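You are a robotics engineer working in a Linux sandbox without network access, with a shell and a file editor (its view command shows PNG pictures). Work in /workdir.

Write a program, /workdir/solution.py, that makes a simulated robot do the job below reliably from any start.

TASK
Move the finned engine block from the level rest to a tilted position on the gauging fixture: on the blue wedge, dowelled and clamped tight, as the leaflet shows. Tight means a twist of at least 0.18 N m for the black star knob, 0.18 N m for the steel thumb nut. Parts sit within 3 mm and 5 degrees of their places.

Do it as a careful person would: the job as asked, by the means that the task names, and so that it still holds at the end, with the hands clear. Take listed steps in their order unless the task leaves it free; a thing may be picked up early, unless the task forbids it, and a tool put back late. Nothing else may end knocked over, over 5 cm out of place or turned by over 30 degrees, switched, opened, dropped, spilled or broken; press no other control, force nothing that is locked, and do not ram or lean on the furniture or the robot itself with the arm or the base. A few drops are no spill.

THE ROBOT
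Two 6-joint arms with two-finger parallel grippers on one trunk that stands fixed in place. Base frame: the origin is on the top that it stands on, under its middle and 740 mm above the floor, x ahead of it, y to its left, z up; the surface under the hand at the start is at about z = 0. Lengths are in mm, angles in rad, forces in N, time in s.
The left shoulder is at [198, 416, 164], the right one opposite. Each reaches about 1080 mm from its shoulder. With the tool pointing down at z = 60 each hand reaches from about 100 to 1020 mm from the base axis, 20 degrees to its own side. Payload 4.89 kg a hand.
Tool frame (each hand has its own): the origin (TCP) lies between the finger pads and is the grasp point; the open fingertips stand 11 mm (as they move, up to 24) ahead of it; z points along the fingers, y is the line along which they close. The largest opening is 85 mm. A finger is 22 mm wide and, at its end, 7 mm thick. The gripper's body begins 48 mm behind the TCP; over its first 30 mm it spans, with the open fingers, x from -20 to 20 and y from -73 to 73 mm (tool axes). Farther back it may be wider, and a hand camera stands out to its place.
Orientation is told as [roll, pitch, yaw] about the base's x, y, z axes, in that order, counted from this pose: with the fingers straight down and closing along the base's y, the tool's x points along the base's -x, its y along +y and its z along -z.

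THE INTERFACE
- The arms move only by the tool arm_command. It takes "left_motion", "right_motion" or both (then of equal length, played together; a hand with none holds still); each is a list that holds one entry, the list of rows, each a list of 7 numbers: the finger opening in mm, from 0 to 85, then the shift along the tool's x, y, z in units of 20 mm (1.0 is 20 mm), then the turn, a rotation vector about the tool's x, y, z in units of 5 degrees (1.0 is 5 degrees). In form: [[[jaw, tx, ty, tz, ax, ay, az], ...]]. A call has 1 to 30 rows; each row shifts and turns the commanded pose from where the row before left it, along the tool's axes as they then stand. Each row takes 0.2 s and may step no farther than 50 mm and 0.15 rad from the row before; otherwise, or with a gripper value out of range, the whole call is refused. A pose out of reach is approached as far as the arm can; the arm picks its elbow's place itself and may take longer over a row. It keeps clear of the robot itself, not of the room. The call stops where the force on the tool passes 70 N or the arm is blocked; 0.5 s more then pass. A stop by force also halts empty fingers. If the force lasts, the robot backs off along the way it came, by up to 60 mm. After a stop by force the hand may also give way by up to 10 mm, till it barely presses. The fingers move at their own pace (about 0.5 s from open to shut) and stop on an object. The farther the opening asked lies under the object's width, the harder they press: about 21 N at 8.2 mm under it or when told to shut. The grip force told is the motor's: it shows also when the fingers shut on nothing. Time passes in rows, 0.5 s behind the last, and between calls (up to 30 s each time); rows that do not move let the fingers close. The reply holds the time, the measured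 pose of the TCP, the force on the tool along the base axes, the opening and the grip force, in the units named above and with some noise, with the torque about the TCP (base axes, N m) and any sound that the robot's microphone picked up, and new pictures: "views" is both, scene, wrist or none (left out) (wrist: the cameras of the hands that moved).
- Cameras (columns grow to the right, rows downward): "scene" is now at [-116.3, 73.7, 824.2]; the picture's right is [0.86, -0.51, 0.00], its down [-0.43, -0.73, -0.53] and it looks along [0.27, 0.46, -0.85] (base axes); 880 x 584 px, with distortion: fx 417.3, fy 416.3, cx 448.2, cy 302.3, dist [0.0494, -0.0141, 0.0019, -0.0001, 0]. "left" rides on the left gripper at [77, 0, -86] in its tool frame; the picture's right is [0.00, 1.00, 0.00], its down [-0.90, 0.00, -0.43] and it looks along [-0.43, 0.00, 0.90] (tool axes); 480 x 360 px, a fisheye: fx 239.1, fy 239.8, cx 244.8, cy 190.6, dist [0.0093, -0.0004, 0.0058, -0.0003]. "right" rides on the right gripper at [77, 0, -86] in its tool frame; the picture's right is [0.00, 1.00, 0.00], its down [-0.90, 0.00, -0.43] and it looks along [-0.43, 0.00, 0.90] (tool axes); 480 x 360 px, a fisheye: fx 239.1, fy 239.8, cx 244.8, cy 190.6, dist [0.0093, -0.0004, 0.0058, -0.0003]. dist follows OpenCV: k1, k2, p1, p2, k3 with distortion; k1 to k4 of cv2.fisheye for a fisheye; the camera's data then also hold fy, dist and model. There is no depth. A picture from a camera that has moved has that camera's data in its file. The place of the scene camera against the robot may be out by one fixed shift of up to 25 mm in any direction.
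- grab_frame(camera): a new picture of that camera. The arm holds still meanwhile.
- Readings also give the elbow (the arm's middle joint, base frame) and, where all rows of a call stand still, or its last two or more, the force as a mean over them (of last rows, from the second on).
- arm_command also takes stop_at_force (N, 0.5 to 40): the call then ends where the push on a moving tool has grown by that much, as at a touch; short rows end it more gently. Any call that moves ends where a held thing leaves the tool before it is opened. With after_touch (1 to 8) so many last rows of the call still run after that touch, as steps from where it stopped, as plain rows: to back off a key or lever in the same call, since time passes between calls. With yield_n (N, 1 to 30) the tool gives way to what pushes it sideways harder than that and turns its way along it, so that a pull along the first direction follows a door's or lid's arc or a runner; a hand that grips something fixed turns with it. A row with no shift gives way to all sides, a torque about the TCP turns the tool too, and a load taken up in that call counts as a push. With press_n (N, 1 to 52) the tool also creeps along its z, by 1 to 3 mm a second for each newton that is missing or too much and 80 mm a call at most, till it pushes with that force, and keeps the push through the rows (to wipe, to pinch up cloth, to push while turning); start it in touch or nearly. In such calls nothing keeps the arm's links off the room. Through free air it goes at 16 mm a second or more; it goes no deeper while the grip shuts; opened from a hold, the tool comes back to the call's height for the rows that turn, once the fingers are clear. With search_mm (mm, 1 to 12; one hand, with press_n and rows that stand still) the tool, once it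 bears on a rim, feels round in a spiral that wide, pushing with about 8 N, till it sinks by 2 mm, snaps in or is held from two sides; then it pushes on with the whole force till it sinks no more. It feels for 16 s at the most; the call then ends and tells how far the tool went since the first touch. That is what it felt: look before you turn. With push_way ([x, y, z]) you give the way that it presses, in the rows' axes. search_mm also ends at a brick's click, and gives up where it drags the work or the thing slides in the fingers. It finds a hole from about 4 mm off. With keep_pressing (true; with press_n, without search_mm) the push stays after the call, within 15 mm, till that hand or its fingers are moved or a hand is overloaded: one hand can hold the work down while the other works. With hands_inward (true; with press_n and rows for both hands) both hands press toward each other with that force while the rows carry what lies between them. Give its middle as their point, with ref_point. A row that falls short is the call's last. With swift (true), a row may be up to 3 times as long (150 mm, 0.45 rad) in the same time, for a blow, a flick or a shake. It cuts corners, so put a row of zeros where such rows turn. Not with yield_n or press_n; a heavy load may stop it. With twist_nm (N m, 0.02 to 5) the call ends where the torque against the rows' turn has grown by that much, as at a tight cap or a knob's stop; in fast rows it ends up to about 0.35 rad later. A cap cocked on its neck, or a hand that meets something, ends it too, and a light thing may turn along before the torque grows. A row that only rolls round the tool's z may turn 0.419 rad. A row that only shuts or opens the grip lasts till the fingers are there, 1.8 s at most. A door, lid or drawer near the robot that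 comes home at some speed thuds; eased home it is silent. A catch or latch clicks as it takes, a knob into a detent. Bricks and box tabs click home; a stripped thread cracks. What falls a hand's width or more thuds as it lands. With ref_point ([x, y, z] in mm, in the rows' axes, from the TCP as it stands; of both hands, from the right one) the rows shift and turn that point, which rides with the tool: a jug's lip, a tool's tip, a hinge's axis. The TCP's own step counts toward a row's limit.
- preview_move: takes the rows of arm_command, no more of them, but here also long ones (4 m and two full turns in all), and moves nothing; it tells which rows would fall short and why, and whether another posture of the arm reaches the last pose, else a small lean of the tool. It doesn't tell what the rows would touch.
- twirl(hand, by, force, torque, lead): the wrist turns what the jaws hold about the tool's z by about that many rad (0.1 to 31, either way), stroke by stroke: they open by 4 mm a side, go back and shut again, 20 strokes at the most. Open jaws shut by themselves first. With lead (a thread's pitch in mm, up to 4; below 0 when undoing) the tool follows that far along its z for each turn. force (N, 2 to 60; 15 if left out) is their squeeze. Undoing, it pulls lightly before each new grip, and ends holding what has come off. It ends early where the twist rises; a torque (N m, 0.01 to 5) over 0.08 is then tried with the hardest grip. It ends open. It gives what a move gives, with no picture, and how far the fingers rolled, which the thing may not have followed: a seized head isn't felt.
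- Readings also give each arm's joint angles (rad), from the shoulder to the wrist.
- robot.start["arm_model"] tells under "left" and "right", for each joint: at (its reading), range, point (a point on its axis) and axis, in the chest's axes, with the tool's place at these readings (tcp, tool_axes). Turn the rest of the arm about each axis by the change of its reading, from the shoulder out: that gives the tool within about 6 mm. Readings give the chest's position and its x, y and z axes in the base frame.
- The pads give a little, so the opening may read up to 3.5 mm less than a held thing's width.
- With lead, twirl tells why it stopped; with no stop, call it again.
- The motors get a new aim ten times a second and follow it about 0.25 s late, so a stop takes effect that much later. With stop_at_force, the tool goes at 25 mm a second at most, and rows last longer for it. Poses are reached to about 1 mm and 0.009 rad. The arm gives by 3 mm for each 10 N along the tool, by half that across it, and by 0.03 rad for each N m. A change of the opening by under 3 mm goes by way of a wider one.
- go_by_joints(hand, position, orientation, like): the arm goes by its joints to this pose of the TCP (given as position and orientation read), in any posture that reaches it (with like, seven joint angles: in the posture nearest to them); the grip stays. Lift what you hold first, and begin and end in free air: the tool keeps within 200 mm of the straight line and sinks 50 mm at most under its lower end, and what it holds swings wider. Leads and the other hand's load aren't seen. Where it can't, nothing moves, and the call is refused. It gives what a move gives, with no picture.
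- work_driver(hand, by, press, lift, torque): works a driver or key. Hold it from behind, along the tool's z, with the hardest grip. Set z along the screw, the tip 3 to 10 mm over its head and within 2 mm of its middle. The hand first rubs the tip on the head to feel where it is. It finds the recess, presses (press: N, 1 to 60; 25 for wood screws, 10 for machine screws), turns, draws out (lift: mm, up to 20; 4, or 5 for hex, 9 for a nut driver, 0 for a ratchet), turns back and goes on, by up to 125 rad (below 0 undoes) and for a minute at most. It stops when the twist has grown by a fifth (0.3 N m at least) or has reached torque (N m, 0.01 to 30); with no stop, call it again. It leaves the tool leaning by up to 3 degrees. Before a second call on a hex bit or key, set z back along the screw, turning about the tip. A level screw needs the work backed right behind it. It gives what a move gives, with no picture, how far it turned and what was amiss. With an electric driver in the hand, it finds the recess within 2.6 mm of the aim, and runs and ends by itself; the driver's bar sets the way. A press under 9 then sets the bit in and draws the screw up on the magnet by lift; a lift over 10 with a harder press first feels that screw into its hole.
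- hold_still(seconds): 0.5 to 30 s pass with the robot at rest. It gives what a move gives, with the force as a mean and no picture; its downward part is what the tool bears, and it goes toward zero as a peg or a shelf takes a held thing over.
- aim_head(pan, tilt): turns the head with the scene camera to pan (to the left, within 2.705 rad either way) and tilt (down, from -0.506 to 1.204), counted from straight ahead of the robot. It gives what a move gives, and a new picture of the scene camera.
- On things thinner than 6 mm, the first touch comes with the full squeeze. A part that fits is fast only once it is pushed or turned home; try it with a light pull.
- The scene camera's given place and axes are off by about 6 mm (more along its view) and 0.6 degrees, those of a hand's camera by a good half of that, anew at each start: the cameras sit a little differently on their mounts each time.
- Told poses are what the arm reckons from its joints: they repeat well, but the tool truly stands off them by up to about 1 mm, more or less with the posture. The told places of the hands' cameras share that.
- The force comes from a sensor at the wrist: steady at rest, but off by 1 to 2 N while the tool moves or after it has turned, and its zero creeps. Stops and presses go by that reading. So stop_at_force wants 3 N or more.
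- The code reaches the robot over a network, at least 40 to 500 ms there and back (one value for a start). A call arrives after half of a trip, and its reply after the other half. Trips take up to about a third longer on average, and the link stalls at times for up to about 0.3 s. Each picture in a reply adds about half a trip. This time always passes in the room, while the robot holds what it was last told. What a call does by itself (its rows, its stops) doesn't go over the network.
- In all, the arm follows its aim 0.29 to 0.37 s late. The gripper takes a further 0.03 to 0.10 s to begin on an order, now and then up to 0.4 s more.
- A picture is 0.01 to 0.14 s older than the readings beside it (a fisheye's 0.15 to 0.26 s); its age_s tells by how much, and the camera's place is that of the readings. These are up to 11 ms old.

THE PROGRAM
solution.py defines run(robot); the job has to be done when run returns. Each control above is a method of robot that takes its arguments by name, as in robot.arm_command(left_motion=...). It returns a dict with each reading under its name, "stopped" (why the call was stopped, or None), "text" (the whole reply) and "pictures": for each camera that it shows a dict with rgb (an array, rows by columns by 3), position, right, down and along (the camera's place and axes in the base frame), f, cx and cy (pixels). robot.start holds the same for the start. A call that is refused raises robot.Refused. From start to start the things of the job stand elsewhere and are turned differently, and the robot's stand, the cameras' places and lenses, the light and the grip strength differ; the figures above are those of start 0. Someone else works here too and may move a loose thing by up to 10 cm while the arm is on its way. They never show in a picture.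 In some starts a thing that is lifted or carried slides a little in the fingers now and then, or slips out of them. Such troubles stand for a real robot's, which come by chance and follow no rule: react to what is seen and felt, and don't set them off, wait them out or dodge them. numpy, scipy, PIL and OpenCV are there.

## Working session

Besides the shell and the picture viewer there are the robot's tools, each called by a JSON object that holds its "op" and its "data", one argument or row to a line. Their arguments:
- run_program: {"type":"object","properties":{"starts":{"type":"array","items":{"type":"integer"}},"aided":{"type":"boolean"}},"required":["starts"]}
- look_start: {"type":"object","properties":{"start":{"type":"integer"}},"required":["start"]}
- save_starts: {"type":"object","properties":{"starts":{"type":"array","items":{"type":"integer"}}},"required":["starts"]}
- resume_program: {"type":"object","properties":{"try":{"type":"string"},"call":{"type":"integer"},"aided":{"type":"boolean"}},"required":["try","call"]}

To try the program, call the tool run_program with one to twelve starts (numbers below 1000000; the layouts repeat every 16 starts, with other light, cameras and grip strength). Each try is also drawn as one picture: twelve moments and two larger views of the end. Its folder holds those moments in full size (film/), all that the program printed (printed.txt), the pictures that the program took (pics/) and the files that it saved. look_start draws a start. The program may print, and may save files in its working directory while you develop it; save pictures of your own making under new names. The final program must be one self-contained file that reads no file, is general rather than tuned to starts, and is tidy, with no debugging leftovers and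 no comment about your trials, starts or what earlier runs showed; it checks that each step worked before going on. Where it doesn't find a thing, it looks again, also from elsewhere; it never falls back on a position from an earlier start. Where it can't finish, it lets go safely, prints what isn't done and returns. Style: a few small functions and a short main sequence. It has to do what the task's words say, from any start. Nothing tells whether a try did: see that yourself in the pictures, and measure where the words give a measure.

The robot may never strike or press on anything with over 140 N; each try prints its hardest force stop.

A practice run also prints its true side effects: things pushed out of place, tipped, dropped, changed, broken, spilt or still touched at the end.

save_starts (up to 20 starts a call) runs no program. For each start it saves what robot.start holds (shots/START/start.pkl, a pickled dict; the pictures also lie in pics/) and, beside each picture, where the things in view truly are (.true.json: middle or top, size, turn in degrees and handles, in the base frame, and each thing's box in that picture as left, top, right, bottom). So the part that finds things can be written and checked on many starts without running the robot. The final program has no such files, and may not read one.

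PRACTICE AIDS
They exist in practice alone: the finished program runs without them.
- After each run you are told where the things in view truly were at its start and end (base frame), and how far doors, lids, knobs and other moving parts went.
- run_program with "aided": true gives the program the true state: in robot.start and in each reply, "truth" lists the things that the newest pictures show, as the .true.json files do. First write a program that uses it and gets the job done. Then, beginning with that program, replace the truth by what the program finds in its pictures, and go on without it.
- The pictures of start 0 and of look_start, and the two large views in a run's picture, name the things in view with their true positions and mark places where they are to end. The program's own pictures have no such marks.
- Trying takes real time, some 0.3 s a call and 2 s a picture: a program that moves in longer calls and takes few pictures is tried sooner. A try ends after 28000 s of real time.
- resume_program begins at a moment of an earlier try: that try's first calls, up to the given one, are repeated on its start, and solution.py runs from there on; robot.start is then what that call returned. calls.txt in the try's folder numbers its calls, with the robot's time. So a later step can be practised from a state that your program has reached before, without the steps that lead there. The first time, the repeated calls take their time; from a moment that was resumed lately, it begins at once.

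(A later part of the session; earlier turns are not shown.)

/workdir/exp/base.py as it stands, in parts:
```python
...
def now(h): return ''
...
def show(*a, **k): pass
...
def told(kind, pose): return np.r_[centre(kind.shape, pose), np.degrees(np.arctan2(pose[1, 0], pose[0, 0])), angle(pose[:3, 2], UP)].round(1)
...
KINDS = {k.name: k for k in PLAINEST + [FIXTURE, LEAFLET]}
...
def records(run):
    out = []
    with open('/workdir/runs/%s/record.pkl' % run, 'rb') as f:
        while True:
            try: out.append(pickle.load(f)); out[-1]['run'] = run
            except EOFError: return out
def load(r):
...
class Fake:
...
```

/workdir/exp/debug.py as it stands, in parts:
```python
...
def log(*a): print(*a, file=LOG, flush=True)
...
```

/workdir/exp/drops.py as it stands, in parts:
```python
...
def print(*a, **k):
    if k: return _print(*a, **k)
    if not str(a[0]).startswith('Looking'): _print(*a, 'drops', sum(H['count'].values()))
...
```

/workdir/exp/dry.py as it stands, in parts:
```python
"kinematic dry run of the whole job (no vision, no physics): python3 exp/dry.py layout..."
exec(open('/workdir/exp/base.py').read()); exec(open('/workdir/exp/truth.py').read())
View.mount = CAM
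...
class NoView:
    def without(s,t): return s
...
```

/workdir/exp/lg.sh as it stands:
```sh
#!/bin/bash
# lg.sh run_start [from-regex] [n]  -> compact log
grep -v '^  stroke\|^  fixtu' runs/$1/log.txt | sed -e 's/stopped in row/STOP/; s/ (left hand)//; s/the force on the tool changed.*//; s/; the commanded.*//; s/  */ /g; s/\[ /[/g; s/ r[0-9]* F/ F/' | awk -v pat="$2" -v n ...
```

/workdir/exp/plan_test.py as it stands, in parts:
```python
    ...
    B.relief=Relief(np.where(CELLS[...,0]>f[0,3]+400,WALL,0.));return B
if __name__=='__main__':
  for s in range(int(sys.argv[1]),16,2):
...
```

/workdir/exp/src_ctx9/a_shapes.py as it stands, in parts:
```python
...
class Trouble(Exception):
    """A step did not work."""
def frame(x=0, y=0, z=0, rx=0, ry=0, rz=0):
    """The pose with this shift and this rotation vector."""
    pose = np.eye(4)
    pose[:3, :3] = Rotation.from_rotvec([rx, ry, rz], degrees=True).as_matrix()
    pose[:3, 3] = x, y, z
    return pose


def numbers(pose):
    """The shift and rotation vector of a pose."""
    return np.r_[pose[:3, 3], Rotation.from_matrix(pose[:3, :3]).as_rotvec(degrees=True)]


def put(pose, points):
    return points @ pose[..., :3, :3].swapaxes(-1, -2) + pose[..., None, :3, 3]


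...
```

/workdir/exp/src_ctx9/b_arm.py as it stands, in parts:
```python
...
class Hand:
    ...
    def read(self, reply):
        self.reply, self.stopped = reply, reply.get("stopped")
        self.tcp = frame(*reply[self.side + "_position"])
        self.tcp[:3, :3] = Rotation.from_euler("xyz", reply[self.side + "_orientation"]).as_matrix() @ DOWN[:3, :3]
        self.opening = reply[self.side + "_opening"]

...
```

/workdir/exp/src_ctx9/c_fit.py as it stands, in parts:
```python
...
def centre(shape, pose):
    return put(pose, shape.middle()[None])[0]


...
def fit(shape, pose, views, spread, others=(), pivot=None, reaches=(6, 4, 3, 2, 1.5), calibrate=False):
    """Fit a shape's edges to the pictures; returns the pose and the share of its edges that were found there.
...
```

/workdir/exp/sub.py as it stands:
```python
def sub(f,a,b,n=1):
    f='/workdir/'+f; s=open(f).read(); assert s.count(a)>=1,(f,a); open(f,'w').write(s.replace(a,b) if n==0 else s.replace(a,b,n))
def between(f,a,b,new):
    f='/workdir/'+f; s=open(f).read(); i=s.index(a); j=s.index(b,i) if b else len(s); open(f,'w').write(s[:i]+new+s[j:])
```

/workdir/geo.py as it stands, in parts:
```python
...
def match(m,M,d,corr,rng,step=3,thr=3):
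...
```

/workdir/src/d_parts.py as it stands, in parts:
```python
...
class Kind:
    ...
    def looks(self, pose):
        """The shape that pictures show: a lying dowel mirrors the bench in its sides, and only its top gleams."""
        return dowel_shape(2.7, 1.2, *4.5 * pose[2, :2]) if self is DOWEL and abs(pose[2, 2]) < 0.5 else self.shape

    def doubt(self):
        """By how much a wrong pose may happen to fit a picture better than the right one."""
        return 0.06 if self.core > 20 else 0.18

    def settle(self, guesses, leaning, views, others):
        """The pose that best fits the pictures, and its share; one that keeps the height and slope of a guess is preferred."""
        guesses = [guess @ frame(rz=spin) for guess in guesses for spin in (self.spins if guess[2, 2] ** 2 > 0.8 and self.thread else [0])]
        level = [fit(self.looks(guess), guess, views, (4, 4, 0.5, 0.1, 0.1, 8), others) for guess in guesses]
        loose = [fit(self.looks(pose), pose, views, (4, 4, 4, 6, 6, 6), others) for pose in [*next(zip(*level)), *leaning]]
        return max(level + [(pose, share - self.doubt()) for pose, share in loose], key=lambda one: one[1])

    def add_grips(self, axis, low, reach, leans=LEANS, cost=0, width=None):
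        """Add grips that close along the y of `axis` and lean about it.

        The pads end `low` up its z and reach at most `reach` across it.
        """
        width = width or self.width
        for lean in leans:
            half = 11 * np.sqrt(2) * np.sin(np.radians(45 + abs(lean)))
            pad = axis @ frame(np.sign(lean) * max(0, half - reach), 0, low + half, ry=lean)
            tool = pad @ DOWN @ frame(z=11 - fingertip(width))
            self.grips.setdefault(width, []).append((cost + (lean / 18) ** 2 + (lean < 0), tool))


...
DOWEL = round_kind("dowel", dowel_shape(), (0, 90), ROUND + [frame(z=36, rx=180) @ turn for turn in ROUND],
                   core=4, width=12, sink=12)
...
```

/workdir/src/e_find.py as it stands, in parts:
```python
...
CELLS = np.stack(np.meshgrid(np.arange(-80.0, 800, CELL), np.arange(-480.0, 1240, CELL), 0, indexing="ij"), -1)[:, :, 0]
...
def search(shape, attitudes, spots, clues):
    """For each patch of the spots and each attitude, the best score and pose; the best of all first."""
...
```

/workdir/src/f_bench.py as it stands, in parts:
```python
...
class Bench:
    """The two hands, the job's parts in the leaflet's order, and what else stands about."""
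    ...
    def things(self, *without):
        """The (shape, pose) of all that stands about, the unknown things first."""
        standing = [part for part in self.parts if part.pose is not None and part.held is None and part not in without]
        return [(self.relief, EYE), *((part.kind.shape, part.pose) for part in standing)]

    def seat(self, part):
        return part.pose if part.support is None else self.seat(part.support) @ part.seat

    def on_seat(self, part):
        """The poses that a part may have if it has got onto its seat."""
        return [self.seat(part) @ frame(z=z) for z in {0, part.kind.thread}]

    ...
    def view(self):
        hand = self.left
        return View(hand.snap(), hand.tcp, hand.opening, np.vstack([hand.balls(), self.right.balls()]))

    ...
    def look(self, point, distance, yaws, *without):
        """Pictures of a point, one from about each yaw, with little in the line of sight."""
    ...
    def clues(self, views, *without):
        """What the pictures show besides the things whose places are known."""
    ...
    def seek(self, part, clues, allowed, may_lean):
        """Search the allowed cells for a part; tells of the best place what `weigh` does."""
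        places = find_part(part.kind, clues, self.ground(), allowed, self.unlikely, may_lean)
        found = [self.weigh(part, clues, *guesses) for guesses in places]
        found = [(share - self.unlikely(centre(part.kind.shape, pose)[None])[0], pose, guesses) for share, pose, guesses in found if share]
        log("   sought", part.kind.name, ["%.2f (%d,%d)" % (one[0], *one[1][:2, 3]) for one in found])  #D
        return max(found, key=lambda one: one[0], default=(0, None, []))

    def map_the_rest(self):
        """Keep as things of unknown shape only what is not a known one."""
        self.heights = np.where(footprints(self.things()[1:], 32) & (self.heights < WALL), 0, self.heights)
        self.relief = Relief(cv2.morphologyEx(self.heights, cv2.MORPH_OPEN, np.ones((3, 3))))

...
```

```bash
cd /workdir && exp/lg.sh 043_start19 'c1080 ' | grep -v '^ travel\|sought\|found\|astray' | head -75 | cut -c1-140
```

```text
 touch -0.7 [0.7 -0.23 -0.47 -0.09 0.05 0.28] c1080 t2333 F[-0.3 -0.1 -1.8] jaw 48.2 STOP 8: 
 truth [[563.0, 761.0, 25.0, 90.0]]
 unsure 0.59 [563.1 762.1 24.7 -57. 90. ]
inspect clamp disc 0.59 [563.1 762.1 24.7 -57. 90. ] seat [-249.45 274.51 -201.42 -25.42 68.44 17.81] c1090 t2354 F[5.3 -1.3 -3.6] jaw 85.0 
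grip clamp disc rest90 w50 take 0.7 leave 11.9 lean 160 8
take clamp disc 0.60 [-0.13 -0.46 0.22 -0.17 0.05 0. ] c1094 t2365 F[-0.1 -0.2 0.3] jaw 65.9 
 shut [-0.06 -0.38 0.3 0.33 0.27 -0.33] c1097 t2372 F[-0.8 0.2 0.1] jaw 48.2 
 hold [0.47 0.36 0.22 0.25 0.14 0.05 -0.01] [0.2 0.09 -0.1 -0. 0.02 -1.04] c1099 t2374 F[0.1 0.3 -2.8] jaw 48.2 
 hold [0.43 0.36 0.21 0.25 0.31 0.06 0.02] [0.12 0.1 -0.06 -0.01 0.01 -0.29] c1101 t2377 F[-0.2 -0.1 -2.9] jaw 48.2 
 over [-24.06 0.28 -0.3 0.2 -0.28 -0.21] c1103 t2380 F[0. -0.2 -1.9] jaw 48.2 
 touch 0.5 [-0.55 -0.66 -0.17 0.17 -0.24 0.29] c1104 t2383 F[-0.1 0. 0.6] jaw 48.2 STOP 8: 
 truth [[555.0, 754.0, 25.0, 90.0]]
 unsure 0.44 [554.6 754.8 25.2 -36.5 88.8]
inspect clamp disc 0.63 [554.6 755.1 25. -59.7 90. ] seat [-243.1 266.2 -198.86 -24.04 68.61 16.83] c1114 t2404 F[5.1 -1.4 -2.9] jaw 85.3 
grip clamp disc rest90 w50 take 0.7 leave 11.9 lean 160 8
take clamp disc 0.61 [0.04 0.17 0.32 0.12 -0.03 0. ] c1118 t2414 F[0.5 0.2 0.5] jaw 65.2 
 shut [-0.01 -0.34 -0.4 0.03 0.31 -0.09] c1121 t2420 F[0.2 0.9 -0.8] jaw 0.0 
TROUBLE the fingers missed the clamp disc c1122 t2422 F[0.1 0.2 -0.9] jaw 65.5 
 truth [[566.0, 737.0, 24.0, 90.0]]
inspect clamp disc 0.61 [565.6 737.6 24.6 -91.5 90. ] seat [-227.32 280.87 -193.51 1.15 70.04 -0.82] c1157 t2495 F[5.3 -1.9 -3.1] jaw 85.3 
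grip clamp disc rest90 w50 take -0.8 leave 11.8 lean 150 6
take clamp disc 0.53 [0.01 0. -0.07 0.29 -0.08 -0. ] c1161 t2503 F[0.6 -0.1 -0.4] jaw 65.2 
 shut [-0.01 0.56 -0.4 -0.24 0.08 0.26] c1164 t2509 F[1.1 -0.4 -0.7] jaw 0.0 
TROUBLE the fingers missed the clamp disc c1165 t2511 F[0.9 -0.5 -0.7] jaw 65.5 
 truth [[574.0, 697.0, 8.0, 180.0]]
inspect clamp disc 0.75 [574.4 697.3 7.8 -177.5 180. ] seat [-179.17 289.4 -185.94 -119.13 114.04 -20.96] c1202 t2590 F[2.9 -1.2 -1.2] jaw 8
grip clamp disc rest90 w50 take 0.3 leave 11.9 lean 160 9
take clamp disc 0.59 [0.12 0.09 -0.01 0. 0. 0. ] c1207 t2602 F[7.3 -1.3 -0.1] jaw 65.2 
 shut [-3.39 3.07 -12.2 -0.38 -0.05 0.04] c1210 t2609 F[-2.6 -0.2 27.5] jaw 0.0 
TROUBLE the fingers missed the clamp disc c1211 t2612 F[0.3 -0.2 -0.1] jaw 65.5 
 truth None
inspect clamp disc 0.63 [584.8 693.1 2.2 1. 1.5] seat [-167.98 299.91 -203.77 -16.82 -16.96 89.89] c1247 t2688 F[-4.5 0.5 -0.4] jaw 85.3 
grip clamp disc seat w50 take 10.3 leave 8.6 lean 20 5
take clamp disc 0.87 [0.05 0.73 -0.01 -0. 0. 0. ] c1252 t2699 F[-7.1 0.3 -1. ] jaw 65.2 
 shut [0.97 -1.37 -3.47 -0.23 -0.06 -0.04] c1255 t2706 F[-0.2 2.3 6.4] jaw 48.2 
TROUBLE the clamp disc did not come along: STOP 5: the held thing left the tool
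 truth [[584.0, 688.0, 8.0, 180.0]]
inspect clamp disc 0.62 [583.9 688.1 2.5 1.5 1.4] seat [-163.5 299.07 -201.84 -15.98 -17.04 90.53] c1292 t2786 F[2.3 -0.4 0.7] jaw 85.3 
grip clamp disc seat w50 take 10.1 leave 8.2 lean 10 5
take clamp disc 0.85 [0.06 -0.11 0.01 -0. -0. 0.01] c1297 t2798 F[6.5 -0.6 0.9] jaw 66.2 
 shut [0.2 -0.08 0.06 0.26 -0.33 -0.26] c1300 t2805 F[-0.2 -0.3 -0.2] jaw 48.2 
 hold [0.81 0.72 0.5 0.53 0.73 -0.01 0.15] [0.1 0.01 0.08 0. 0.03 -0.05] c1302 t2808 F[-0.3 -0.7 -1.5] jaw 48.2 
 hold [0.71 0.53 -0.05 0.43 0.13 -0.03 0.11] [-0.04 0.04 -0.06 -0.01 -0.02 -0.17] c1307 t2821 F[-3.1 -0.7 -4.5] jaw 48.2 
 local 0.84 [0.01 -0.2 -0.02 -0.01 0. 0.04]
 over [-0.15 0.31 30.16 -0.03 -0.18 -0.07] c1309 t2825 F[0.3 -0.1 -1.8] jaw 48.2 
 touch 0.9 [0.32 0.4 0.84 -0.23 0.34 0.09] c1310 t2828 F[0.2 -0.1 -1.8] jaw 48.2 STOP 9: 
 press 0.2 [0.42 0.58 0.24 0.01 -0.12 0.04] c1311 t2830 F[-0.9 -1.9 5.2] jaw 48.2 
 truth [[285.0, 460.0, 141.0, 160.0]]
inspect clamp disc 0.78 [285.9 462.1 135.7 87.3 20. ] seat [0.62 0.97 0.01 -0. -1.42 177.47] c1321 t2849 F[-1.3 0.7 0.9] jaw 85.0 
FITTED clamp disc c1321 t2849 F[-1.3 0.7 0.9] jaw 85.0 
 truth [[437.0, 765.0, 15.0, 50.0]]
 unsure 0.46 [439.1 764.1 15.3 -148.5 53.4]
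inspect star knob 0.46 [439.1 764.1 15.3 -148.5 53.4] seat [-244.43 162.82 -232.65 35.4 30.45 -47.55] c1327 t2862 F[-0.4 0.6 1.1] jaw 85.0 
grip star knob seat w38 take 9.1 leave 11.9 lean 30 7
take star knob 0.50 [0.52 -0.12 -0.22 0.03 0.05 0.04] c1330 t2871 F[-0.4 0.4 2.2] jaw 54.0 
 shut [-0.33 0.81 -0.59 0.1 0.52 -0.1 ] c1333 t2878 F[0.1 -0.1 0.3] jaw 40.3 
 hold [0.39 0.28 0.12 0.06 0.36 0.04 0.15] [-0.17 0.08 -0.11 -0.02 -0.02 0.49] c1335 t2880 F[-0.1 0.2 -0.9] jaw 40.3 
DROP star knob [440. 558. 130.] c1337 t2886 F[0.3 1.3 -1.3] jaw 0.0 the held thing left the tool (harness) 
TROUBLE the left hand was stopped on its way: the held thing left the tool (harness) c1337 t2886 F[0.3 1.3 -1.3] jaw 0.0 the held thing left
 truth [[371.0, 618.0, 19.0, 90.0]]
 unsure 0.49 [371.4 618.6 17.8 73. 90. ]
inspect star knob 0.49 [371.4 618.6 17.8 73. 90. ] seat [-117.96 88.3 -176.03 7.59 69.9 -5.33] c1374 t2968 F[-0.2 -0.5 0.6] jaw 85.3 
grip star knob rest90 w25 take 13.1 leave 12.0 lean 90 6
take star knob 0.53 [-0.02 -1.36 0.51 0.21 0. -0. ] c1378 t2981 F[-2.5 -0.5 0. ] jaw 41.8 
 shut [-0.28 0.26 -0.39 -0.29 -0.29 -0.49] c1381 t2988 F[-0.4 -0.3 0.4] jaw 26.3 
 hold [0.49 0.32 0.18 0.2 0.35 0.17 0.13] [-0.14 0.03 -0.06 0.01 -0.01 -0.28] c1383 t2990 F[0. 0. -1.4] jaw 26.3 
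 hold [0.49 0.34 0.19 0.22 0.3 0.21 0.28] [0.06 0.04 0.02 -0. -0.01 -0.02] c1386 t2997 F[2. -0.9 0.1] jaw 26.3 
 over [-24.01 -0.28 -0.15 -0.01 0.3 0.09] c1388 t3000 F[-0.2 -0.2 -0.3] jaw 26.3 
 touch 0.2 [-0.22 -0.5 0.08 0.1 -0.1 -0.14] c1389 t3003 F[-0.1 0.1 1.3] jaw 26.3 STOP 8: 
 truth [[439.0, 759.0, 19.0, 90.0]]
inspect star knob 0.64 [439.5 759.3 19.6 59.2 90.1] seat [-232.92 165.53 -215.8 100.73 51.75 -78.82] c1398 t3020 F[0.1 0.2 -0.2] jaw 85.3 
grip star knob rest0 w38 take -3.6 leave 11.9 lean 70 4
take star knob 0.76 [0.08 -0.43 -0.12 -0.25 -0.05 -0. ] c1402 t3028 F[4.6 -0.2 0.9] jaw 54.4 
 shut [-0.13 0.13 -0.01 -0.24 -0.22 0.26] c1405 t3035 F[-0.8 0.1 2.7] jaw 38.9 
 hold [0.49 0.43 0.22 0.18 0.37 0.01 0.07] [-0.03 0.04 -0.05 -0.02 0. 0.11] c1407 t3038 F[-0.2 -0.4 -1.1] jaw 38.9 
```

```bash
cd /workdir && cat > exp/dropsum.py <<'E'
import sys,re
for run in sys.argv[1:]:
    L=open('/workdir/runs/%s/log.txt'%run).read().splitlines(); cur=None; out=[]
    def flush():
        if cur: print(run[4:], ' '.join(cur))
    for l in L:
        if l.startswith('DROP'):
            flush(); m=re.match(r'DROP \w+ ?(\w*) \[(.*?)\] (c\d+)',l); cur=[(m.group(1) or 'dowel')[:5], m.group(3), 'z'+m.group(2).split()[-1][:-1], ':']; first=True; skip=True
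        elif cur is not None:
            if l.startswith('   truth') and first and '[[' in l:
                T=eval(l[9:]); 
                if len(T)==1: cur.append('T(%d,%d,%d/%d)'%tuple(T[0])); first=False
            elif l.startswith('TROUBLE'):
                if skip: skip=False; continue
                cur.append('!'+''.join(w[0] for w in re.sub(r' c\d+ t.*','',l).split()[-4:]))
            elif l.startswith('inspect'): m=re.search(r'(\d\.\d\d) \[(.*?)\]',l); cur.append('i%s/%d'%(m.group(1)[1:],float(m.group(2).split()[-1])))
            elif l.startswith('grip'): cur.append('>'+re.search(r'seat|rest\d+',l).group(0).replace('rest','r'))
            elif l.startswith('push'): cur.append('PUSH')
            elif l.startswith('FITTED'): cur.append('OK'); flush(); cur=None
    flush()
E
python3 exp/dropsum.py $(cd runs; ls -d 043_*) | cut -c1-210
```

```text
start17 nut c116 z163 : T(490,720,15/90) i.57/90 >r90 i.39/90 >r0
start17 nut c188 z75 : T(79,111,15/90) i.58/90 >r90 i.42/90 >seat !oiwN i.47/90 >seat !oiwN i.47/90 >seat i.75/0 i.65/0 OK
start17 dowel c444 z186 : i.46/91 PUSH i.56/88 >r90 i.48/90 >r0
start17 dowel c527 z71 : i.35/92 !wiwe i.51/90 >r0 i.89/0 >seat i.81/20 OK
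start17 dowel c728 z235 : T(201,1034,6/90) i.50/89 >r0 i.91/0 >seat
start17 dowel c804 z174 : i.69/90 >r0 T(479,880,18/180) i.89/0 >seat i.73/20 OK
start17 block c910 z127 : T(271,866,36/94) i.71/93 >r0 i.71/0 >seat
start17 block c983 z120 : T(201,880,39/0) i.68/0 >seat i.68/20 OK
start17 disc c1058 z77 : T(421,641,8/0) i.74/0 >seat i.71/18 OK
start18 disc c60 z84 : T(212,799,8/0) i.65/1 >r0
start18 disc c103 z79 : T(212,799,8/0) i.69/0 >r0 !ntmo i.67/0 >r0 !ntmo i.67/0 >r0 i.77/0 >seat i.86/0 >seat i.89/0 OK
start18 nut c334 z81 : T(184,896,12/46) i.17/34 !wiwe i.55/49 >seat i.70/0 i.72/0 OK
start18 dowel c551 z175 : i.61/90 PUSH i.81/90 i.78/90 >r90 i.80/90 >r0 i.83/0 >seat i.62/20 OK
start18 block c696 z227 : T(290,455,115/20) i.42/66 !tteb i.42/171 >r72 i.13/72 !wiwe i.38/72 >seat !bhbm i.33/72 !wiwe i.39/72 >seat !bhbm i.37/72 >seat !bhbm !ptlf i.40/72 >seat !bhbm i.38/72 >seat !bhbm
start19 nut c204 z86 : T(403,519,9/0) i.67/0 >seat i.68/0 i.76/0 OK
start19 dowel c462 z122 : i.76/90 >r0 !ntmo i.69/90 >r0 !ntmo i.84/90 >r0 i.94/0 >seat !ntmo i.68/90 >r0
start19 dowel c676 z121 : i.52/90 >r0 i.95/0 >seat i.74/20 OK
start19 disc c813 z195 : i.75/180 >r90 T(576,771,25/90) i.55/90 >r90 !mtcd i.77/180 >r90 !ntmo i.72/180 >r90 !ntmo i.69/180 >r90
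start19 disc c1026 z55 : T(579,694,8/180) i.69/180 >r90 i.59/90 >r90 i.63/90 >r90 !mtcd i.61/90 >r90 !mtcd i.75/180 >r90 !mtcd i.63/1 >seat !ntmo i.62/1 >seat i.78/20 OK
start19 knob c1337 z130 : T(371,618,19/90) i.49/90 >r90 i.64/90 >r0 i.80/0 >seat i.69/20 i.65/20 i.66/20 i.74/20 i.74/20 i.75/20 i.74/20 i.71/20 i.69/20 i.65/20 i.60/20 i.67/20 i.65/20 i.71/20 i.66/20 i.72/20 i
start20 knob c112 z194 : T(121,817,15/50) i.57/50 >r0
start20 knob c160 z159 : T(260,187,50/20) i.73/0 >seat
start20 wedge c205 z180 : T(395,575,50/20) i.82/0 >seat i.96/0 OK
start20 nut c325 z169 : T(435,554,9/0) i.74/0 >seat
start20 nut c373 z122 : T(393,579,9/180) i.66/180 >r90 !ntmo i.85/0 >seat i.73/0 i.78/0 OK
start20 dowel c553 z97 : i.50/90 >r90 i.51/90 >r0 i.94/0 >seat i.69/19 OK
start20 dowel c683 z95 : T(219,803,6/90) i.61/90 >r0 i.92/0 >seat i.84/19 OK
start20 block c786 z240 : T(466,597,39/0) i.83/0 >seat i.82/19 OK
start21 disc c84 z64 : T(228,964,8/0) i.94/0 >r0 i.76/0 >seat
start21 wedge c155 z171 : T(299,460,66/20) i.79/0 >seat i.92/0 OK
start21 dowel c366 z76 : i.74/0 >seat i.77/19 OK
start21 block c448 z224 : T(401,488,39/108) i.35/0 >seat i.32/0 !wiwe i.30/72 !wiwe i.24/71 !wiwe i.28/50 !wiwe i.37/57 >r72 !fnfw i.00/19 !wiwe i.29/0 !wiwe i.21/8 !wiwe
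start22 dowel c58 z74 : i.72/0 >r0 T(75,765,8/0) i.79/0 >r0
start22 disc c127 z246 : T(236,817,8/0) i.85/0 >r0 i.83/0 >r0
start22 knob c202 z136 : T(210,187,50/20) i.76/0 >seat i.93/0 OK
start22 nut c276 z147 : T(453,844,9/180) i.59/180 >r90 !nhbm i.55/180 >r90 i.52/90 >r0 i.79/0 >seat i.74/0 i.75/0 OK
start22 block c585 z180 : T(514,754,40/106) i.31/5 !wiwe i.41/20 i.22/20 !wiwe i.23/26 !wiwe i.24/0 !wiwe i.17/58 !wiwe i.24/72 !wiwe i.64/20 i.30/20 !wiwe
start24 block c58 z144 : T(137,773,13/0) i.82/0 >r0
start24 knob c103 z166 : T(64,783,19/90) i.51/90 >r53 i.79/0 >seat i.91/0 OK
start24 dowel c310 z90 : i.69/0 >seat i.70/20 OK
start24 dowel c392 z241 : i.37/90 >r0
start24 dowel c435 z79 : i.32/86 !wiwe i.30/88 !wiwe i.39/88 PUSH i.57/90 >r0 i.97/0 >seat i.58/20 OK
start24 disc c652 z216 : T(394,518,8/0) i.85/0 >seat i.72/20 OK
start25 block c59 z246 : T(325,431,44/90) i.69/90 >r90 i.88/0 >r0
start25 disc c127 z129 : T(260,187,50/20) i.73/0 >seat
start25 wedge c170 z161 : T(260,202,50/20) i.73/0 >seat i.89/0 OK
start25 nut c243 z66 : T(481,965,9/0) i.75/0 >seat i.73/0 i.69/0 OK
start25 dowel c392 z132 : i.46/90 >r0
start25 dowel c439 z144 : i.47/90 >r0 i.93/0 >seat i.82/19 OK
start25 dowel c569 z126 : i.58/90 >r90 i.63/88 >r0 i.90/0 >seat
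start25 dowel c663 z130 : i.77/90 >r0 i.90/0 >seat i.84/19 OK
start25 disc c822 z143 : T(460,638,8/0) i.88/0 >seat i.68/19 OK
start26 knob c65 z94 : T(174,821,13/0) i.84/0 >r0 i.74/0 >seat i.90/0 OK
start26 dowel c258 z98 : i.70/90 >r0
start26 dowel c309 z179 : i.57/90 i.54/90 >r0 !ntmo i.69/90 >r0 i.94/0 >seat i.68/20 OK
start26 dowel c492 z90 : i.77/90 >r0
start26 dowel c541 z114 : T(213,225,6/90) i.74/90 >r0 i.94/0 >seat i.65/23 >seat !ootf i.59/90 PUSH i.65/90 i.66/89 !tttd i.66/89 !tttd i.55/90 >r90 i.72/90 >r0 i.86/0 >seat i.56/20 OK
start26 disc c882 z129 : T(458,597,8/0) i.91/0 >seat !ntmo i.89/0 >seat i.78/20 OK
start27 block c62 z117 : T(384,479,39/0) i.76/0 >r0 i.71/0 i.81/0 >r0
start27 disc c139 z320 : T(196,722,8/180) i.68/180 >r90 !ntmo i.73/180 >r90
start27 disc c230 z54 : T(200,720,8/180) i.72/180 >r90 !ntmo i.67/180 >r90 i.72/0 >seat i.89/0 OK
start27 nut c384 z141 : T(384,559,9/0) i.69/0 >seat
start27 nut c429 z139 : T(362,503,9/0) i.73/0 >seat i.61/0 i.66/0 OK
start27 dowel c643 z178 : i.80/0 >seat i.69/19 OK
start27 dowel c721 z105 : i.74/90 >r0 !ootf i.73/90 >r0 i.91/0 >seat
start27 dowel c840 z103 : i.76/90 >r0 i.91/0 >seat !ntmo i.70/90 >r90 i.58/90 >r0 !ntmo i.60/90 >r0 i.85/0 >seat i.67/19 OK
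start27 block c1084 z367 : T(447,410,39/180) i.73/180 >r72 i.27/72 !wiwe i.17/72 !wiwe i.18/76 !wiwe i.19/76 !wiwe i.17/74 !wiwe i.17/75 !wiwe i.15/73 !wiwe i.16/73 !wiwe
start28 wedge c57 z181 : T(260,194,50/20) i.70/0 >seat i.87/0 OK
start28 dowel c262 z134 : i.64/90 >r0 i.87/0 >seat i.63/20 OK
start28 knob c514 z201 : T(486,370,15/50) i.52/50 >seat i.67/20 i.69/20 OK
start31 dowel c213 z342 : i.62/90 >r0 !ntmo i.52/90 >r0 i.91/0 >seat i.88/19 OK
start31 block c358 z211 : T(227,542,28/90) i.78/90 >seat i.75/19 OK
```

```bash
cd /workdir && cat > exp/slips.py <<'E'
import sys,re,collections
rows=[]
for run in sys.argv[1:]:
    L=open('/workdir/runs/%s/log.txt'%run).read().splitlines(); cur=None
    for l in L:
        if l.startswith('inspect'): tilt=float(re.search(r'\[(.*?)\]',l).group(1).split()[-1])
        if l.startswith('grip'):
            m=re.match(r'grip (.*?) (seat|rest\d+) w(\d+) take (\S+) leave \S+ lean (\d+)',l); g=dict(run=run[:3]+'/'+run[9:],kind=m.group(1).split()[-1],to=m.group(2),w=m.group(3),lean=int(m.group(5)),tilt=round(tilt/10)*10)
        if l.startswith('  shut'):
            m=re.match(r'  shut \[(.*?)\] (c\d+) .*F\[(.*?)\] jaw (\S+)',l); cur=dict(g,off=[float(x) for x in m.group(1).split()[:3]],c=m.group(2),fz=float(m.group(3).split()[2]),jaw=float(m.group(4)),out='?'); rows.append(cur)
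        elif cur and cur['out']=='?':
            if l.startswith('DROP'): cur['out']='harness'
            elif l.startswith('  touch'): cur['out']='ok'
            elif l.startswith('TROUBLE'): cur['out']='miss' if 'missed' in l else 'lift'+re.search(r'row (\d+)',l+'row 0').group(1) if 'come along' in l else 'carry' if 'left the tool' in l or 'slipped' in l else 'other'
C=collections.defaultdict(list)
for r in rows: C[r['kind'],r['tilt'],r['w'],r['lean']].append(r)
for k,v in sorted(C.items()):
    bad=[r for r in v if r['out'] not in ('ok','harness')]
    if bad or len(v)>8: print(*k,'n',len(v),'jaw %.1f'%sorted(r['jaw'] for r in v)[len(v)//2],' | '.join('%s %s j%.0f z%.1f'%(r['run'],r['out'],r['jaw'],r['off'][2]) for r in bad))
E
python3 exp/slips.py $(cd runs; ls -d 040_* 042_* 043_*) | cut -c1-260
```

```text
block 0 56 0 n 6 jaw 56.1 040/9 lift7 j56 z-0.5
block 0 56 10 n 29 jaw 56.1 040/10 carry j56 z0.0 | 040/9 carry j56 z-0.6
disc 0 50 0 n 41 jaw 49.5 040/6 miss j0 z0.1 | 040/9 lift7 j49 z-0.6 | 042/16 lift7 j49 z-0.4 | 042/16 carry j49 z0.1 | 043/18 lift5 j48 z-0.2 | 043/18 lift5 j48 z-0.2 | 043/26 carry j49 z-0.2
disc 0 50 10 n 6 jaw 49.6 040/11 miss j0 z0.3
disc 0 50 20 n 4 jaw 49.3 043/19 lift5 j48 z-3.5
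disc 90 50 150 n 1 jaw 0.0 043/19 miss j0 z-0.4
disc 90 50 160 n 3 jaw 0.0 043/19 miss j0 z0.1 | 043/19 miss j0 z-0.4
disc 180 50 140 n 4 jaw 48.4 043/27 lift4 j45 z-3.6 | 043/27 lift7 j48 z-0.3
disc 180 50 160 n 6 jaw 48.2 043/19 lift4 j48 z-2.7 | 043/19 lift5 j48 z-3.7 | 043/19 miss j0 z-12.2
dowel 0 12 10 n 61 jaw 11.9 043/19 lift7 j12 z0.0 | 043/19 carry j12 z0.2 | 043/19 carry j12 z0.4 | 043/27 lift7 j12 z0.2 | 043/27 carry j12 z0.5
dowel 0 12 20 n 9 jaw 11.9 
dowel 20 12 10 n 1 jaw 12.0 043/26 carry j12 z-0.4
dowel 90 12 50 n 29 jaw 11.9 043/19 carry j12 z0.1 | 043/19 carry j12 z0.5 | 043/26 carry j12 z0.1 | 043/27 carry j12 z0.6 | 043/27 lift7 j12 z0.3 | 043/31 lift7 j12 z-0.5
knob 0 38 0 n 25 jaw 38.9 
nut 0 29 10 n 27 jaw 29.5 040/10 miss j0 z-0.0 | 043/19 lift7 j30 z0.1 | 043/20 lift7 j30 z0.1
nut 180 29 130 n 1 jaw 29.0 043/20 carry j29 z0.1
wedge 0 8 28 n 31 jaw 8.0 043/19 carry j8 z0.0
```

```bash
cd /workdir && exp/lg.sh 043_start18 'DROP clamp' | grep -v '^ travel\|sought\|found\|astray' | head -32 | cut -c1-140;  exp/lg.sh 043_start26 'DROP steel\|DROP dowel.*c541' | grep -v '^ travel\|sought\|found\|astray' | head -2;  exp/lg.sh 043_start26 'c541 ' | grep -v '^ travel\|sought\|found\|astray' | sed -n '12,52p' | cut -c1-140
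```

```text
DROP clamp disc [271. 838. 84.] c60 t129 F[-0.4 0.4 -2. ] jaw 0.0 the held thing left the tool (harness) 
TROUBLE the left hand was stopped on its way: the held thing left the tool (harness) c60 t129 F[-0.4 0.4 -2. ] jaw 0.0 the held thing left t
 truth [[212.0, 799.0, 8.0, 0.0]]
inspect clamp disc 0.65 [212.5 798.7 8.5 2.8 1.4] seat [-270.06 -72.35 -234.32 -17.06 -14.21 91.51] c95 t188 F[0.5 -0.3 -0.9] jaw 85.2 
grip clamp disc rest0 w50 take 12.0 leave 12.0 lean 0 11
take clamp disc 0.91 [-0.07 0.43 -0.02 -0. 0. -0.02] c98 t192 F[-0.1 -0.2 0.6] jaw 65.2 
 shut [0.39 -0.44 -0.43 0.14 -0.16 0.14] c101 t197 F[0.3 -0.4 0.1] jaw 49.2 
DROP clamp disc [213. 798. 79.] c103 t202 F[0.1 -0.8 -0.5] jaw 0.0 the held thing left the tool (harness) 
TROUBLE the clamp disc did not come along: the held thing left the tool (harness) c103 t202 F[0.1 -0.8 -0.5] jaw 0.0 the held thing left the
 truth [[212.0, 799.0, 8.0, 0.0]]
inspect clamp disc 0.69 [211.6 798.7 9. 4.1 0.9] seat [-270.15 -73.15 -233.87 -17.08 -14.53 92.86] c141 t266 F[-0.5 -0.2 0. ] jaw 85.2 
grip clamp disc rest0 w50 take 12.0 leave 12.0 lean 0 11
take clamp disc 0.90 [-0.46 0.09 -0.02 -0. 0. -0.02] c144 t270 F[1.1 0.3 1.2] jaw 65.2 
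 shut [0.05 0.69 -0.25 0.11 -0.14 0.41] c147 t276 F[-0.3 -0.7 -0.1] jaw 48.4 
TROUBLE the clamp disc did not come along: STOP 5: the held thing left the tool
 truth [[207.0, 798.0, 8.0, 0.0]]
inspect clamp disc 0.67 [207.2 797.9 8.4 3.6 0.4] seat [-269.31 -77.49 -234.12 -16.32 -14.87 92.44] c185 t338 F[-0.7 -1.1 -1.5] jaw 85.2 
grip clamp disc rest0 w50 take 12.0 leave 12.0 lean 0 11
take clamp disc 0.92 [0.02 0.49 -0.02 -0. 0. -0.05] c188 t342 F[-0.7 -0.4 -0.1] jaw 65.2 
 shut [0.08 0.43 -0.17 0.37 -0.31 0.17] c191 t348 F[0.5 -0.4 -0.2] jaw 48.4 
TROUBLE the clamp disc did not come along: STOP 5: the held thing left the tool
 truth [[208.0, 798.0, 8.0, 0.0]]
inspect clamp disc 0.67 [207.2 797.6 9. 4.6 0.7] seat [-269.18 -77.53 -233.45 -16.63 -14.49 93.4 ] c227 t407 F[-0.9 -0.6 -2. ] jaw 85.2 
grip clamp disc rest0 w50 take 12.0 leave 12.0 lean 0 11
take clamp disc 0.93 [-0.31 -0.06 -0.02 -0. 0. -0.01] c230 t411 F[-0.6 -0.5 -1. ] jaw 65.2 
 shut [-0.23 0.67 -0.09 -0.25 0.13 0.25] c233 t417 F[-0.9 -0.7 0.9] jaw 48.4 
 hold [0.79 0.7 0.49 0.48 0.69 0.47 0.15] [0.33 0.17 0.17 -0.03 0.04 -0.04] c235 t419 F[0.1 -0.4 -1.9] jaw 48.4 
 hold [0.85 0.77 0.56 0.56 0.74 0.59 0.55] [0.15 0.17 0.09 -0.02 0.01 0.14] c238 t423 F[0.2 -0.4 -1.8] jaw 48.4 
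 over [-0.24 0.41 24.06 -0.06 0.09 -0.11] c240 t425 F[0.2 0.1 -1.9] jaw 48.4 
 touch 1.0 [-0.16 0.33 0.97 0.46 0.1 0.41] c241 t427 F[-0.1 0.3 -2.4] jaw 48.4 STOP 8: 
 truth [[260.0, 187.0, 50.0, 20.0]]
inspect blue wedge 0.77 [259.9 203.6 69.8 -90. 0. ] seat [274.51 -25.27 -15.49 -0.01 -0.06 -0.02] c252 t447 F[-0.1 0.4 -0.2] jaw 85.2 
DROP dowel [232. 226. 114.] c541 t976 F[0.5 -0.2 -0.6] jaw 0.0 the held thing left the tool (harness) 
TROUBLE the left hand was stopped on its way: the held thing left the tool (harness) c541 t976 F[0.5 -0.2 -0.6] jaw 0.0 the held thing left the tool (harness) 
 truth [[240.0, 199.0, 18.0, 0.0]]
inspect dowel 0.94 [239.6 199.4 18.2 30.7 0. ] seat [254.74 -46.04 54.95 -21.02 -11.98 119.16] c601 t1070 F[0.2 1.1 -1.7] jaw 85.2 
grip dowel seat w12 take 11.7 leave 10.5 lean 10 7
take dowel 0.92 [0.55 0.01 0. -0. 0. 0. ] c605 t1076 F[2.1 0.4 -1.8] jaw 28.5 
 shut [0.21 0.06 -0.59 -0.19 -0.21 -0.19] c608 t1081 F[0.1 0.1 1.2] jaw 12.0 
 hold [0.86 0.75 0.61] [0.12 0.04 0.03 0.01 0.01 0.01] c610 t1083 F[-0.2 -0.1 -0.4] jaw 12.0 
 hold [0.72 0.52 0.36] [0.05 0.01 0. 0. 0.01 0. ] c614 t1090 F[0.8 -0.5 0. ] jaw 11.7 
 local 0.84 [0.31 0.17 0.08 0.08 0. -0.22]
 over [0.26 0.95 15.58 -0.03 0.01 0.2 ] c616 t1092 F[-0.3 -0.1 -0.5] jaw 11.7 
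 touch 0.5 [-0.02 -0.09 0.44 0.16 -0.21 -0.37] c617 t1094 F[0. -0.7 0.4] jaw 11.7 STOP 5: 
 press 0.3 [-0.1 -0.05 0.32 0.22 -0.21 -0.38] c618 t1096 F[-0.3 -3. 5.7] jaw 11.7 
 truth [[285.0, 523.0, 79.0, 156.0], [285.0, 450.0, 53.0, 24.0]]
inspect dowel 0.65 [284.5 450.1 56.2 -59.2 23.6] seat [-0.94 -0.11 3.83 2.67 2.97 28.65] c627 t1108 F[-2.1 2.1 -0.4] jaw 85.2 
grip dowel seat w12 take 11.3 leave 10.5 lean 10 6
take dowel 0.72 [0.41 -0.49 0.27 -0.01 0. 0.01] c632 t1118 F[-0.1 0.1 0. ] jaw 27.9 
 shut [0.65 0.64 -0.39 -0.46 -0.27 -0.27] c635 t1123 F[0.3 0. 0.3] jaw 12.0 
TROUBLE the dowel has slipped out of the fingers c637 t1124 F[-0.1 -0.3 -0.3] jaw 0.0 
 truth [[285.0, 523.0, 79.0, 156.0], [301.0, 418.0, 30.0, 90.0]]
 unsure 0.59 [300.1 417.4 29.7 115.8 90. ]
inspect dowel 0.59 [300.1 417.4 29.7 115.8 90. ] seat [51.67 27.79 12.4 113.4 33.85 -79.39] c672 t1185 F[-2.8 2. 0.3] jaw 85.2 
push dowel 12 57 70 [263.31 387.34 45.41 1.96 14.91 -14.91] [75.34 -20.19 0. ]
 pushed [75.19 -20.84 -1.41] c677 t1204 F[0.1 0.2 0. ] jaw 70.5 
 truth [[285.0, 523.0, 79.0, 156.0], [479.0, 436.0, 6.0, 90.0]]
 unsure 0.00 [367.5 398.6 28.3 115.8 90. ]
inspect dowel 0.65 [374.4 297. 0.4 -36.6 90.4] seat [163.11 106.9 21.89 77.73 54.48 -53.74] c684 t1215 F[-1.4 0.5 0.1] jaw 85.2 
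 truth [[285.0, 523.0, 79.0, 156.0], [479.0, 436.0, 6.0, 90.0]]
inspect dowel 0.66 [375.3 296.4 1.1 -143.6 89.5] seat [163.63 107.8 22.59 77.49 53.7 -54.38] c690 t1227 F[-1.3 0.7 0.2] jaw 85.2 
TROUBLE there is no room to take the dowel c690 t1227 F[-1.3 0.7 0.2] jaw 85.2 
 truth [[285.0, 523.0, 79.0, 156.0], [479.0, 436.0, 6.0, 90.0]]
inspect dowel 0.66 [375.3 296.3 1.3 -109.4 89.9] seat [163.52 107.86 22.83 77.57 53.97 -54.07] c723 t1278 F[-0.2 0.1 0.1] jaw 85.2 
TROUBLE there is no room to take the dowel c723 t1278 F[-0.2 0.1 0.1] jaw 85.2 
 truth [[479.0, 436.0, 6.0, 90.0]]
 unsure 0.55 [477.7 436.3 5.7 77.4 90. ]
inspect dowel 0.55 [477.7 436.3 5.7 77.4 90. ] seat [13.76 193.26 -27. 2.31 69.98 -1.62] c756 t1332 F[0.3 -0.2 -0.1] jaw 85.2 
grip dowel rest90 w36 take 9.3 leave 12.0 lean 90 3
take dowel 0.46 [0. -0.02 0.09 0.1 -0. -0. ] c760 t1339 F[1.1 -1. -0.2] jaw 51.9 
 shut [0.67 0.49 -0.48 -0.23 -0.29 0.27] c763 t1344 F[0.3 0.3 0. ] jaw 36.3 
 hold [0.53 0.39 0.3 ] [-0.09 -0.03 -0.04 -0. -0.01 0.32] c765 t1346 F[0.2 0.2 -0.8] jaw 36.3 
 hold [0.5 0.42 0.5 ] [0.06 0.01 7.4 0. 0.01 -0.23] c768 t1352 F[0.7 0.3 -0.1] jaw 36.3 
 over [-23.35 0.07 0.06 -0.17 -0.29 0.17] c770 t1354 F[0.1 0.1 -0.1] jaw 36.3 
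 touch -7.5 [7.52 -0.54 0.34 0.29 -0. -0.23] c771 t1356 F[0.4 -0.4 0.5] jaw 36.3 STOP 10: awk: warning: escape sequence `\|' treated as plain `|'
```

```bash
cd /workdir && cat > exp/evalins.py <<'E'
"replays the inspections of aided runs against the logged truth: python3 exp/evalins.py out.pkl RUN..."
exec(open('/workdir/exp/base.py').read())
import time, os
from multiprocessing import Pool
def log(*a): pass
exec(os.environ.get('PATCH',''))
def cases(run):
    T=[eval(l[9:]) for l in open('/workdir/runs/%s/log.txt'%run) if l.startswith('   truth')]
    R=[r for r in records(run) if r['tag']=='inspect']; out=[]; last=None
    for r,t in zip(R,T):
        if t and r['kind']!='blue wedge':
            key=(r['kind'],str(t),tuple((centre(KINDS[r['kind']].shape,r['last'])/30).round()))
            if key!=last: out.append((r,np.array(t)))
            last=key
    return out
def bench_for(r):
    B=Bench(Fake()); B.tint,B.drop,B.doubted=r['tint'],r['drop'],[]
    for p,s in zip(B.parts,r['state']): p.pose,p.guesses,p.fitted=s
    return B,next(p for p in B.parts if p.kind.name==r['kind'] and p.pose is not None and np.allclose(p.pose,r['last']))
def one(c):
    r,T=c; V,k,_=load(r); B,part=bench_for(r); point=centre(k.shape,part.pose); t0=time.time()
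    share,pose=B.measure(part,V)
    m=told(k,pose); d=norm(T[:,:3]-m[:3],axis=1); t=T[d.argmin()]; dt=abs(t[3]-m[4]) if k is not DOWEL else abs(abs(t[3]-90)-abs(m[4]-90))
    return dict(run=r['run'],call=r['call'],kind=k.name.split()[-1],share=share,m=m,t=t,d=d.min(),dt=dt,off=norm(T[:,:3]-point,axis=1).min(),pose=pose,secs=time.time()-t0)
def good(o): return o['d']<4 and o['dt']<10
def report(O):
    for k in sorted({o['kind'] for o in O}):
        S=[o for o in O if o['kind']==k]; G=[o['share'] for o in S if good(o)]
        print(k,'n',len(S),'good',len(G),'shares',np.percentile(G,[0,5,25,50]).round(2),'err',np.percentile([o['d'] for o in S if good(o)],[50,90]).round(1))
        for o in S:
            if not good(o) or o['share']<.42: print('   ','ok ' if good(o) else 'BAD',o['run'][9:],'c%d'%o['call'],'%.2f'%o['share'],o['m'][[0,1,2,4]].round().astype(int),o['t'].astype(int),'off %.0f'%o['off'])
if __name__=='__main__':
    C=sum((cases(run) for run in sys.argv[2:]),[]); C=[c for c in C if os.environ.get('KIND','') in c[0]['kind']]
    O=Pool(2).map(one,C,4); pickle.dump(O,open(sys.argv[1],'wb')); report(O)
E
python3 - <<'E'
exec(open('/workdir/exp/sub.py').read())
between('src/f_bench.py','    def inspect(self, part):',None,'''    def measure(self, part, views):
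        """The share of the part's edges that near pictures show, and its pose; if it isn't plain at its guesses, search round."""
        pose, share = part.kind.settle(part.guesses, [part.pose], views, self.things(part))
        if share < 0.6:
            log("  unsure %.2f" % share, told(part.kind, pose))  #D
            near = norm((CELLS - centre(part.kind.shape, part.pose))[..., :2], axis=2) < 140
            other = self.seek(part, self.clues(views, part), near, True)
            if other[0] > max(share + 0.05, 0.5):
                share, pose, part.guesses = other
        return share, pose

    def inspect(self, part):
        """Measure a part from two sides, where it was last seen or else at its seat."""
        kind = part.kind
        if part.pose is None:
            part.pose, part.guesses = self.seat(part), self.on_seat(part)
        for _ in range(3):
            point = centre(kind.shape, part.pose)
            views = self.look(point, 130 if kind.core > 20 else 80, (-50, 50), part)
            before = dict(guesses=part.guesses, last=part.pose, things=self.things(part), state=[(p.pose, p.guesses, p.fitted) for p in self.parts], tint=self.tint, drop=self.drop, doubted=self.doubted)  #D
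            share, pose = self.measure(part, views)
            show("inspect", views, kind, pose, **before)  #D
            log("inspect", kind.name, "%.2f" % share, told(kind, pose), "seat", numbers(inv(self.seat(part)) @ pose), now(self.left))  #D
            if share < 0.35:
                break
            part.pose = pose
            if norm(centre(kind.shape, pose) - point) < 25:
                return self.map_the_rest()
        self.doubted.append(point)
        part.pose, part.guesses = None, self.on_seat(part)
        raise Trouble(f"the {kind.name} is not where it was expected")


''')
E
export OMP_NUM_THREADS=1; time python3 -u exp/evalins.py /tmp/e0.pkl $(cd runs; ls -d 042_* 043_*)
```

```text
block n 60 good 51 shares [0.59 0.6  0.66 0.71] err [0.7 1.3]
    BAD 18 c730 0.42 [ 504 -480   50   67] [290 455 115  20] off 954
    BAD 18 c762 0.42 [292 466  66 172] [293 458 116  20] off 57
    BAD 18 c865 0.33 [ 504 -471   60   72] [228 897  39 108] off 1396
    BAD 21 c633 0.28 [740 988  58  51] [200 860  39 108] off 553
    BAD 21 c706 0.00 [285 477  97  20] [200 860  39 108] off 546
    BAD 21 c737 0.29 [ 278 -294   39    0] [200 860  39 108] off 1157
    BAD 22 c661 0.22 [237 475  97  20] [514 754  40 106] off 400
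    BAD 22 c762 0.17 [691 982  68  59] [514 754  40 106] off 290
    BAD 22 c837 0.30 [237 483  96  20] [514 754  40 106] off 397
disc n 46 good 43 shares [0.55 0.61 0.69 0.81] err [0.8 1.2]
    BAD 17 c1116 0.71 [285 463 132  18] [284 462 136  20] off 3
    BAD 19 c1292 0.62 [584 688   2   1] [584 688   8 180] off 8
    BAD 19 c1321 0.78 [286 462 136  20] [285 460 141 160] off 6
dowel n 125 good 123 shares [0.32 0.48 0.63 0.75] err [0.8 2.4]
    ok  17 c563 0.35 [479 872   3  93] [480 872   6  90] off 4
    ok  24 c426 0.37 [375 684   6  90] [376 684   6  90] off 2
    ok  24 c472 0.32 [381 685   4  87] [381 686   6  90] off 2
    BAD 26 c684 0.65 [374 297   0  90] [479 436   6  90] off 120
    BAD 26 c690 0.66 [375 296   1  90] [479 436   6  90] off 174
knob n 49 good 49 shares [0.46 0.52 0.65 0.72] err [0.8 2.1]
nut n 59 good 54 shares [0.42 0.55 0.66 0.72] err [0.6 1.2]
    BAD 16 c260 0.31 [326 436  29  49] [322 428  30 153] off 10
    BAD 16 c294 0.34 [323 422  29  49] [322 428  30 153] off 8
    BAD 16 c326 0.52 [ 283 -447    9    0] [322 428  30 153] off 882
    BAD 17 c176 0.39 [243 199  14  90] [247 196  15  90] off 11
    BAD 18 c372 0.17 [734 884  13  35] [184 896  12  46] off 547
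real	2m39.607s
user	5m7.830s
sys	0m3.205s
```

```bash
cd /workdir && python3 - <<'E'
exec(open('/workdir/exp/sub.py').read())
between('src/d_parts.py','    def settle(self','    def add_grips','''    def settle(self, guesses, leaning, views, others):
        """The pose that best fits the pictures, and its share; one that keeps the height and slope of a guess is preferred."""
        views = [view.without(others[1:]) for view in views]
        guesses = [guess @ frame(rz=spin) for guess in guesses for spin in (self.spins if guess[2, 2] ** 2 > 0.8 and self.thread else [0])]
        results = [fit(self.looks(guess), guess, views, (4, 4, 0.5, 0.1, 0.1, 8), others) for guess in guesses]
        for start in [pose for pose, _ in results] + list(leaning):
            pose, share = fit(self.looks(start), start, views, (4, 4, 4, 6, 6, 6), others)
            sunk = max(0, -put(pose, self.shape.edges[:, :3])[:, 2].min() - 1.5)
            results.append((pose, share - self.doubt() - 0.08 * sunk))
        return max(results, key=lambda one: one[1])

''')
E
export OMP_NUM_THREADS=1; time python3 -u exp/evalins.py /tmp/e1.pkl $(cd runs; ls -d 042_* 043_*)
```

```text
block n 60 good 51 shares [0.59 0.6  0.67 0.71] err [0.7 1.3]
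    BAD 18 c730 0.32 [ 501 -471   60   72] [290 455 115  20] off 954
    BAD 18 c762 0.42 [292 467  65 171] [293 458 116  20] off 57
    BAD 18 c865 0.33 [ 504 -471   60   72] [228 897  39 108] off 1396
    BAD 21 c633 0.13 [ 730 1013   28   90] [200 860  39 108] off 553
    BAD 21 c706 0.00 [285 477  97  20] [200 860  39 108] off 546
    BAD 21 c737 0.29 [ 278 -294   39    0] [200 860  39 108] off 1157
    BAD 22 c661 0.05 [233 482  97  20] [514 754  40 106] off 400
    BAD 22 c762 0.17 [691 982  68  59] [514 754  40 106] off 290
    BAD 22 c837 0.04 [235 483  97  20] [514 754  40 106] off 397
disc n 46 good 44 shares [0.55 0.61 0.69 0.82] err [0.8 1.2]
    BAD 17 c1116 0.77 [285 463 132  18] [284 462 136  20] off 3
    BAD 19 c1321 0.89 [286 462 136  20] [285 460 141 160] off 6
dowel n 125 good 122 shares [0.22 0.47 0.64 0.76] err [0.8 1.7]
    BAD 17 c495 0.34 [405 725   3  90] [402 724   6  90] off 8
    ok  17 c563 0.22 [479 872   3  93] [480 872   6  90] off 4
    ok  24 c426 0.37 [375 684   6  90] [376 684   6  90] off 2
    ok  24 c472 0.25 [381 685   4  87] [381 686   6  90] off 2
    BAD 26 c684 0.59 [371 302   6  90] [479 436   6  90] off 120
    BAD 26 c690 0.19 [373 300   6  90] [479 436   6  90] off 174
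knob n 49 good 49 shares [0.46 0.52 0.69 0.72] err [0.9 2.3]
nut n 59 good 54 shares [0.42 0.55 0.66 0.71] err [0.6 1.1]
    BAD 16 c260 0.36 [326 436  29  49] [322 428  30 153] off 10
    BAD 16 c294 0.54 [317 420  29  49] [322 428  30 153] off 8
    BAD 16 c326 0.52 [ 283 -447    9    0] [322 428  30 153] off 882
    BAD 17 c176 0.39 [243 199  14  90] [247 196  15  90] off 11
    BAD 18 c372 0.17 [734 884  13  35] [184 896  12  46] off 547
real	2m38.933s
user	5m10.582s
sys	0m2.808s
```

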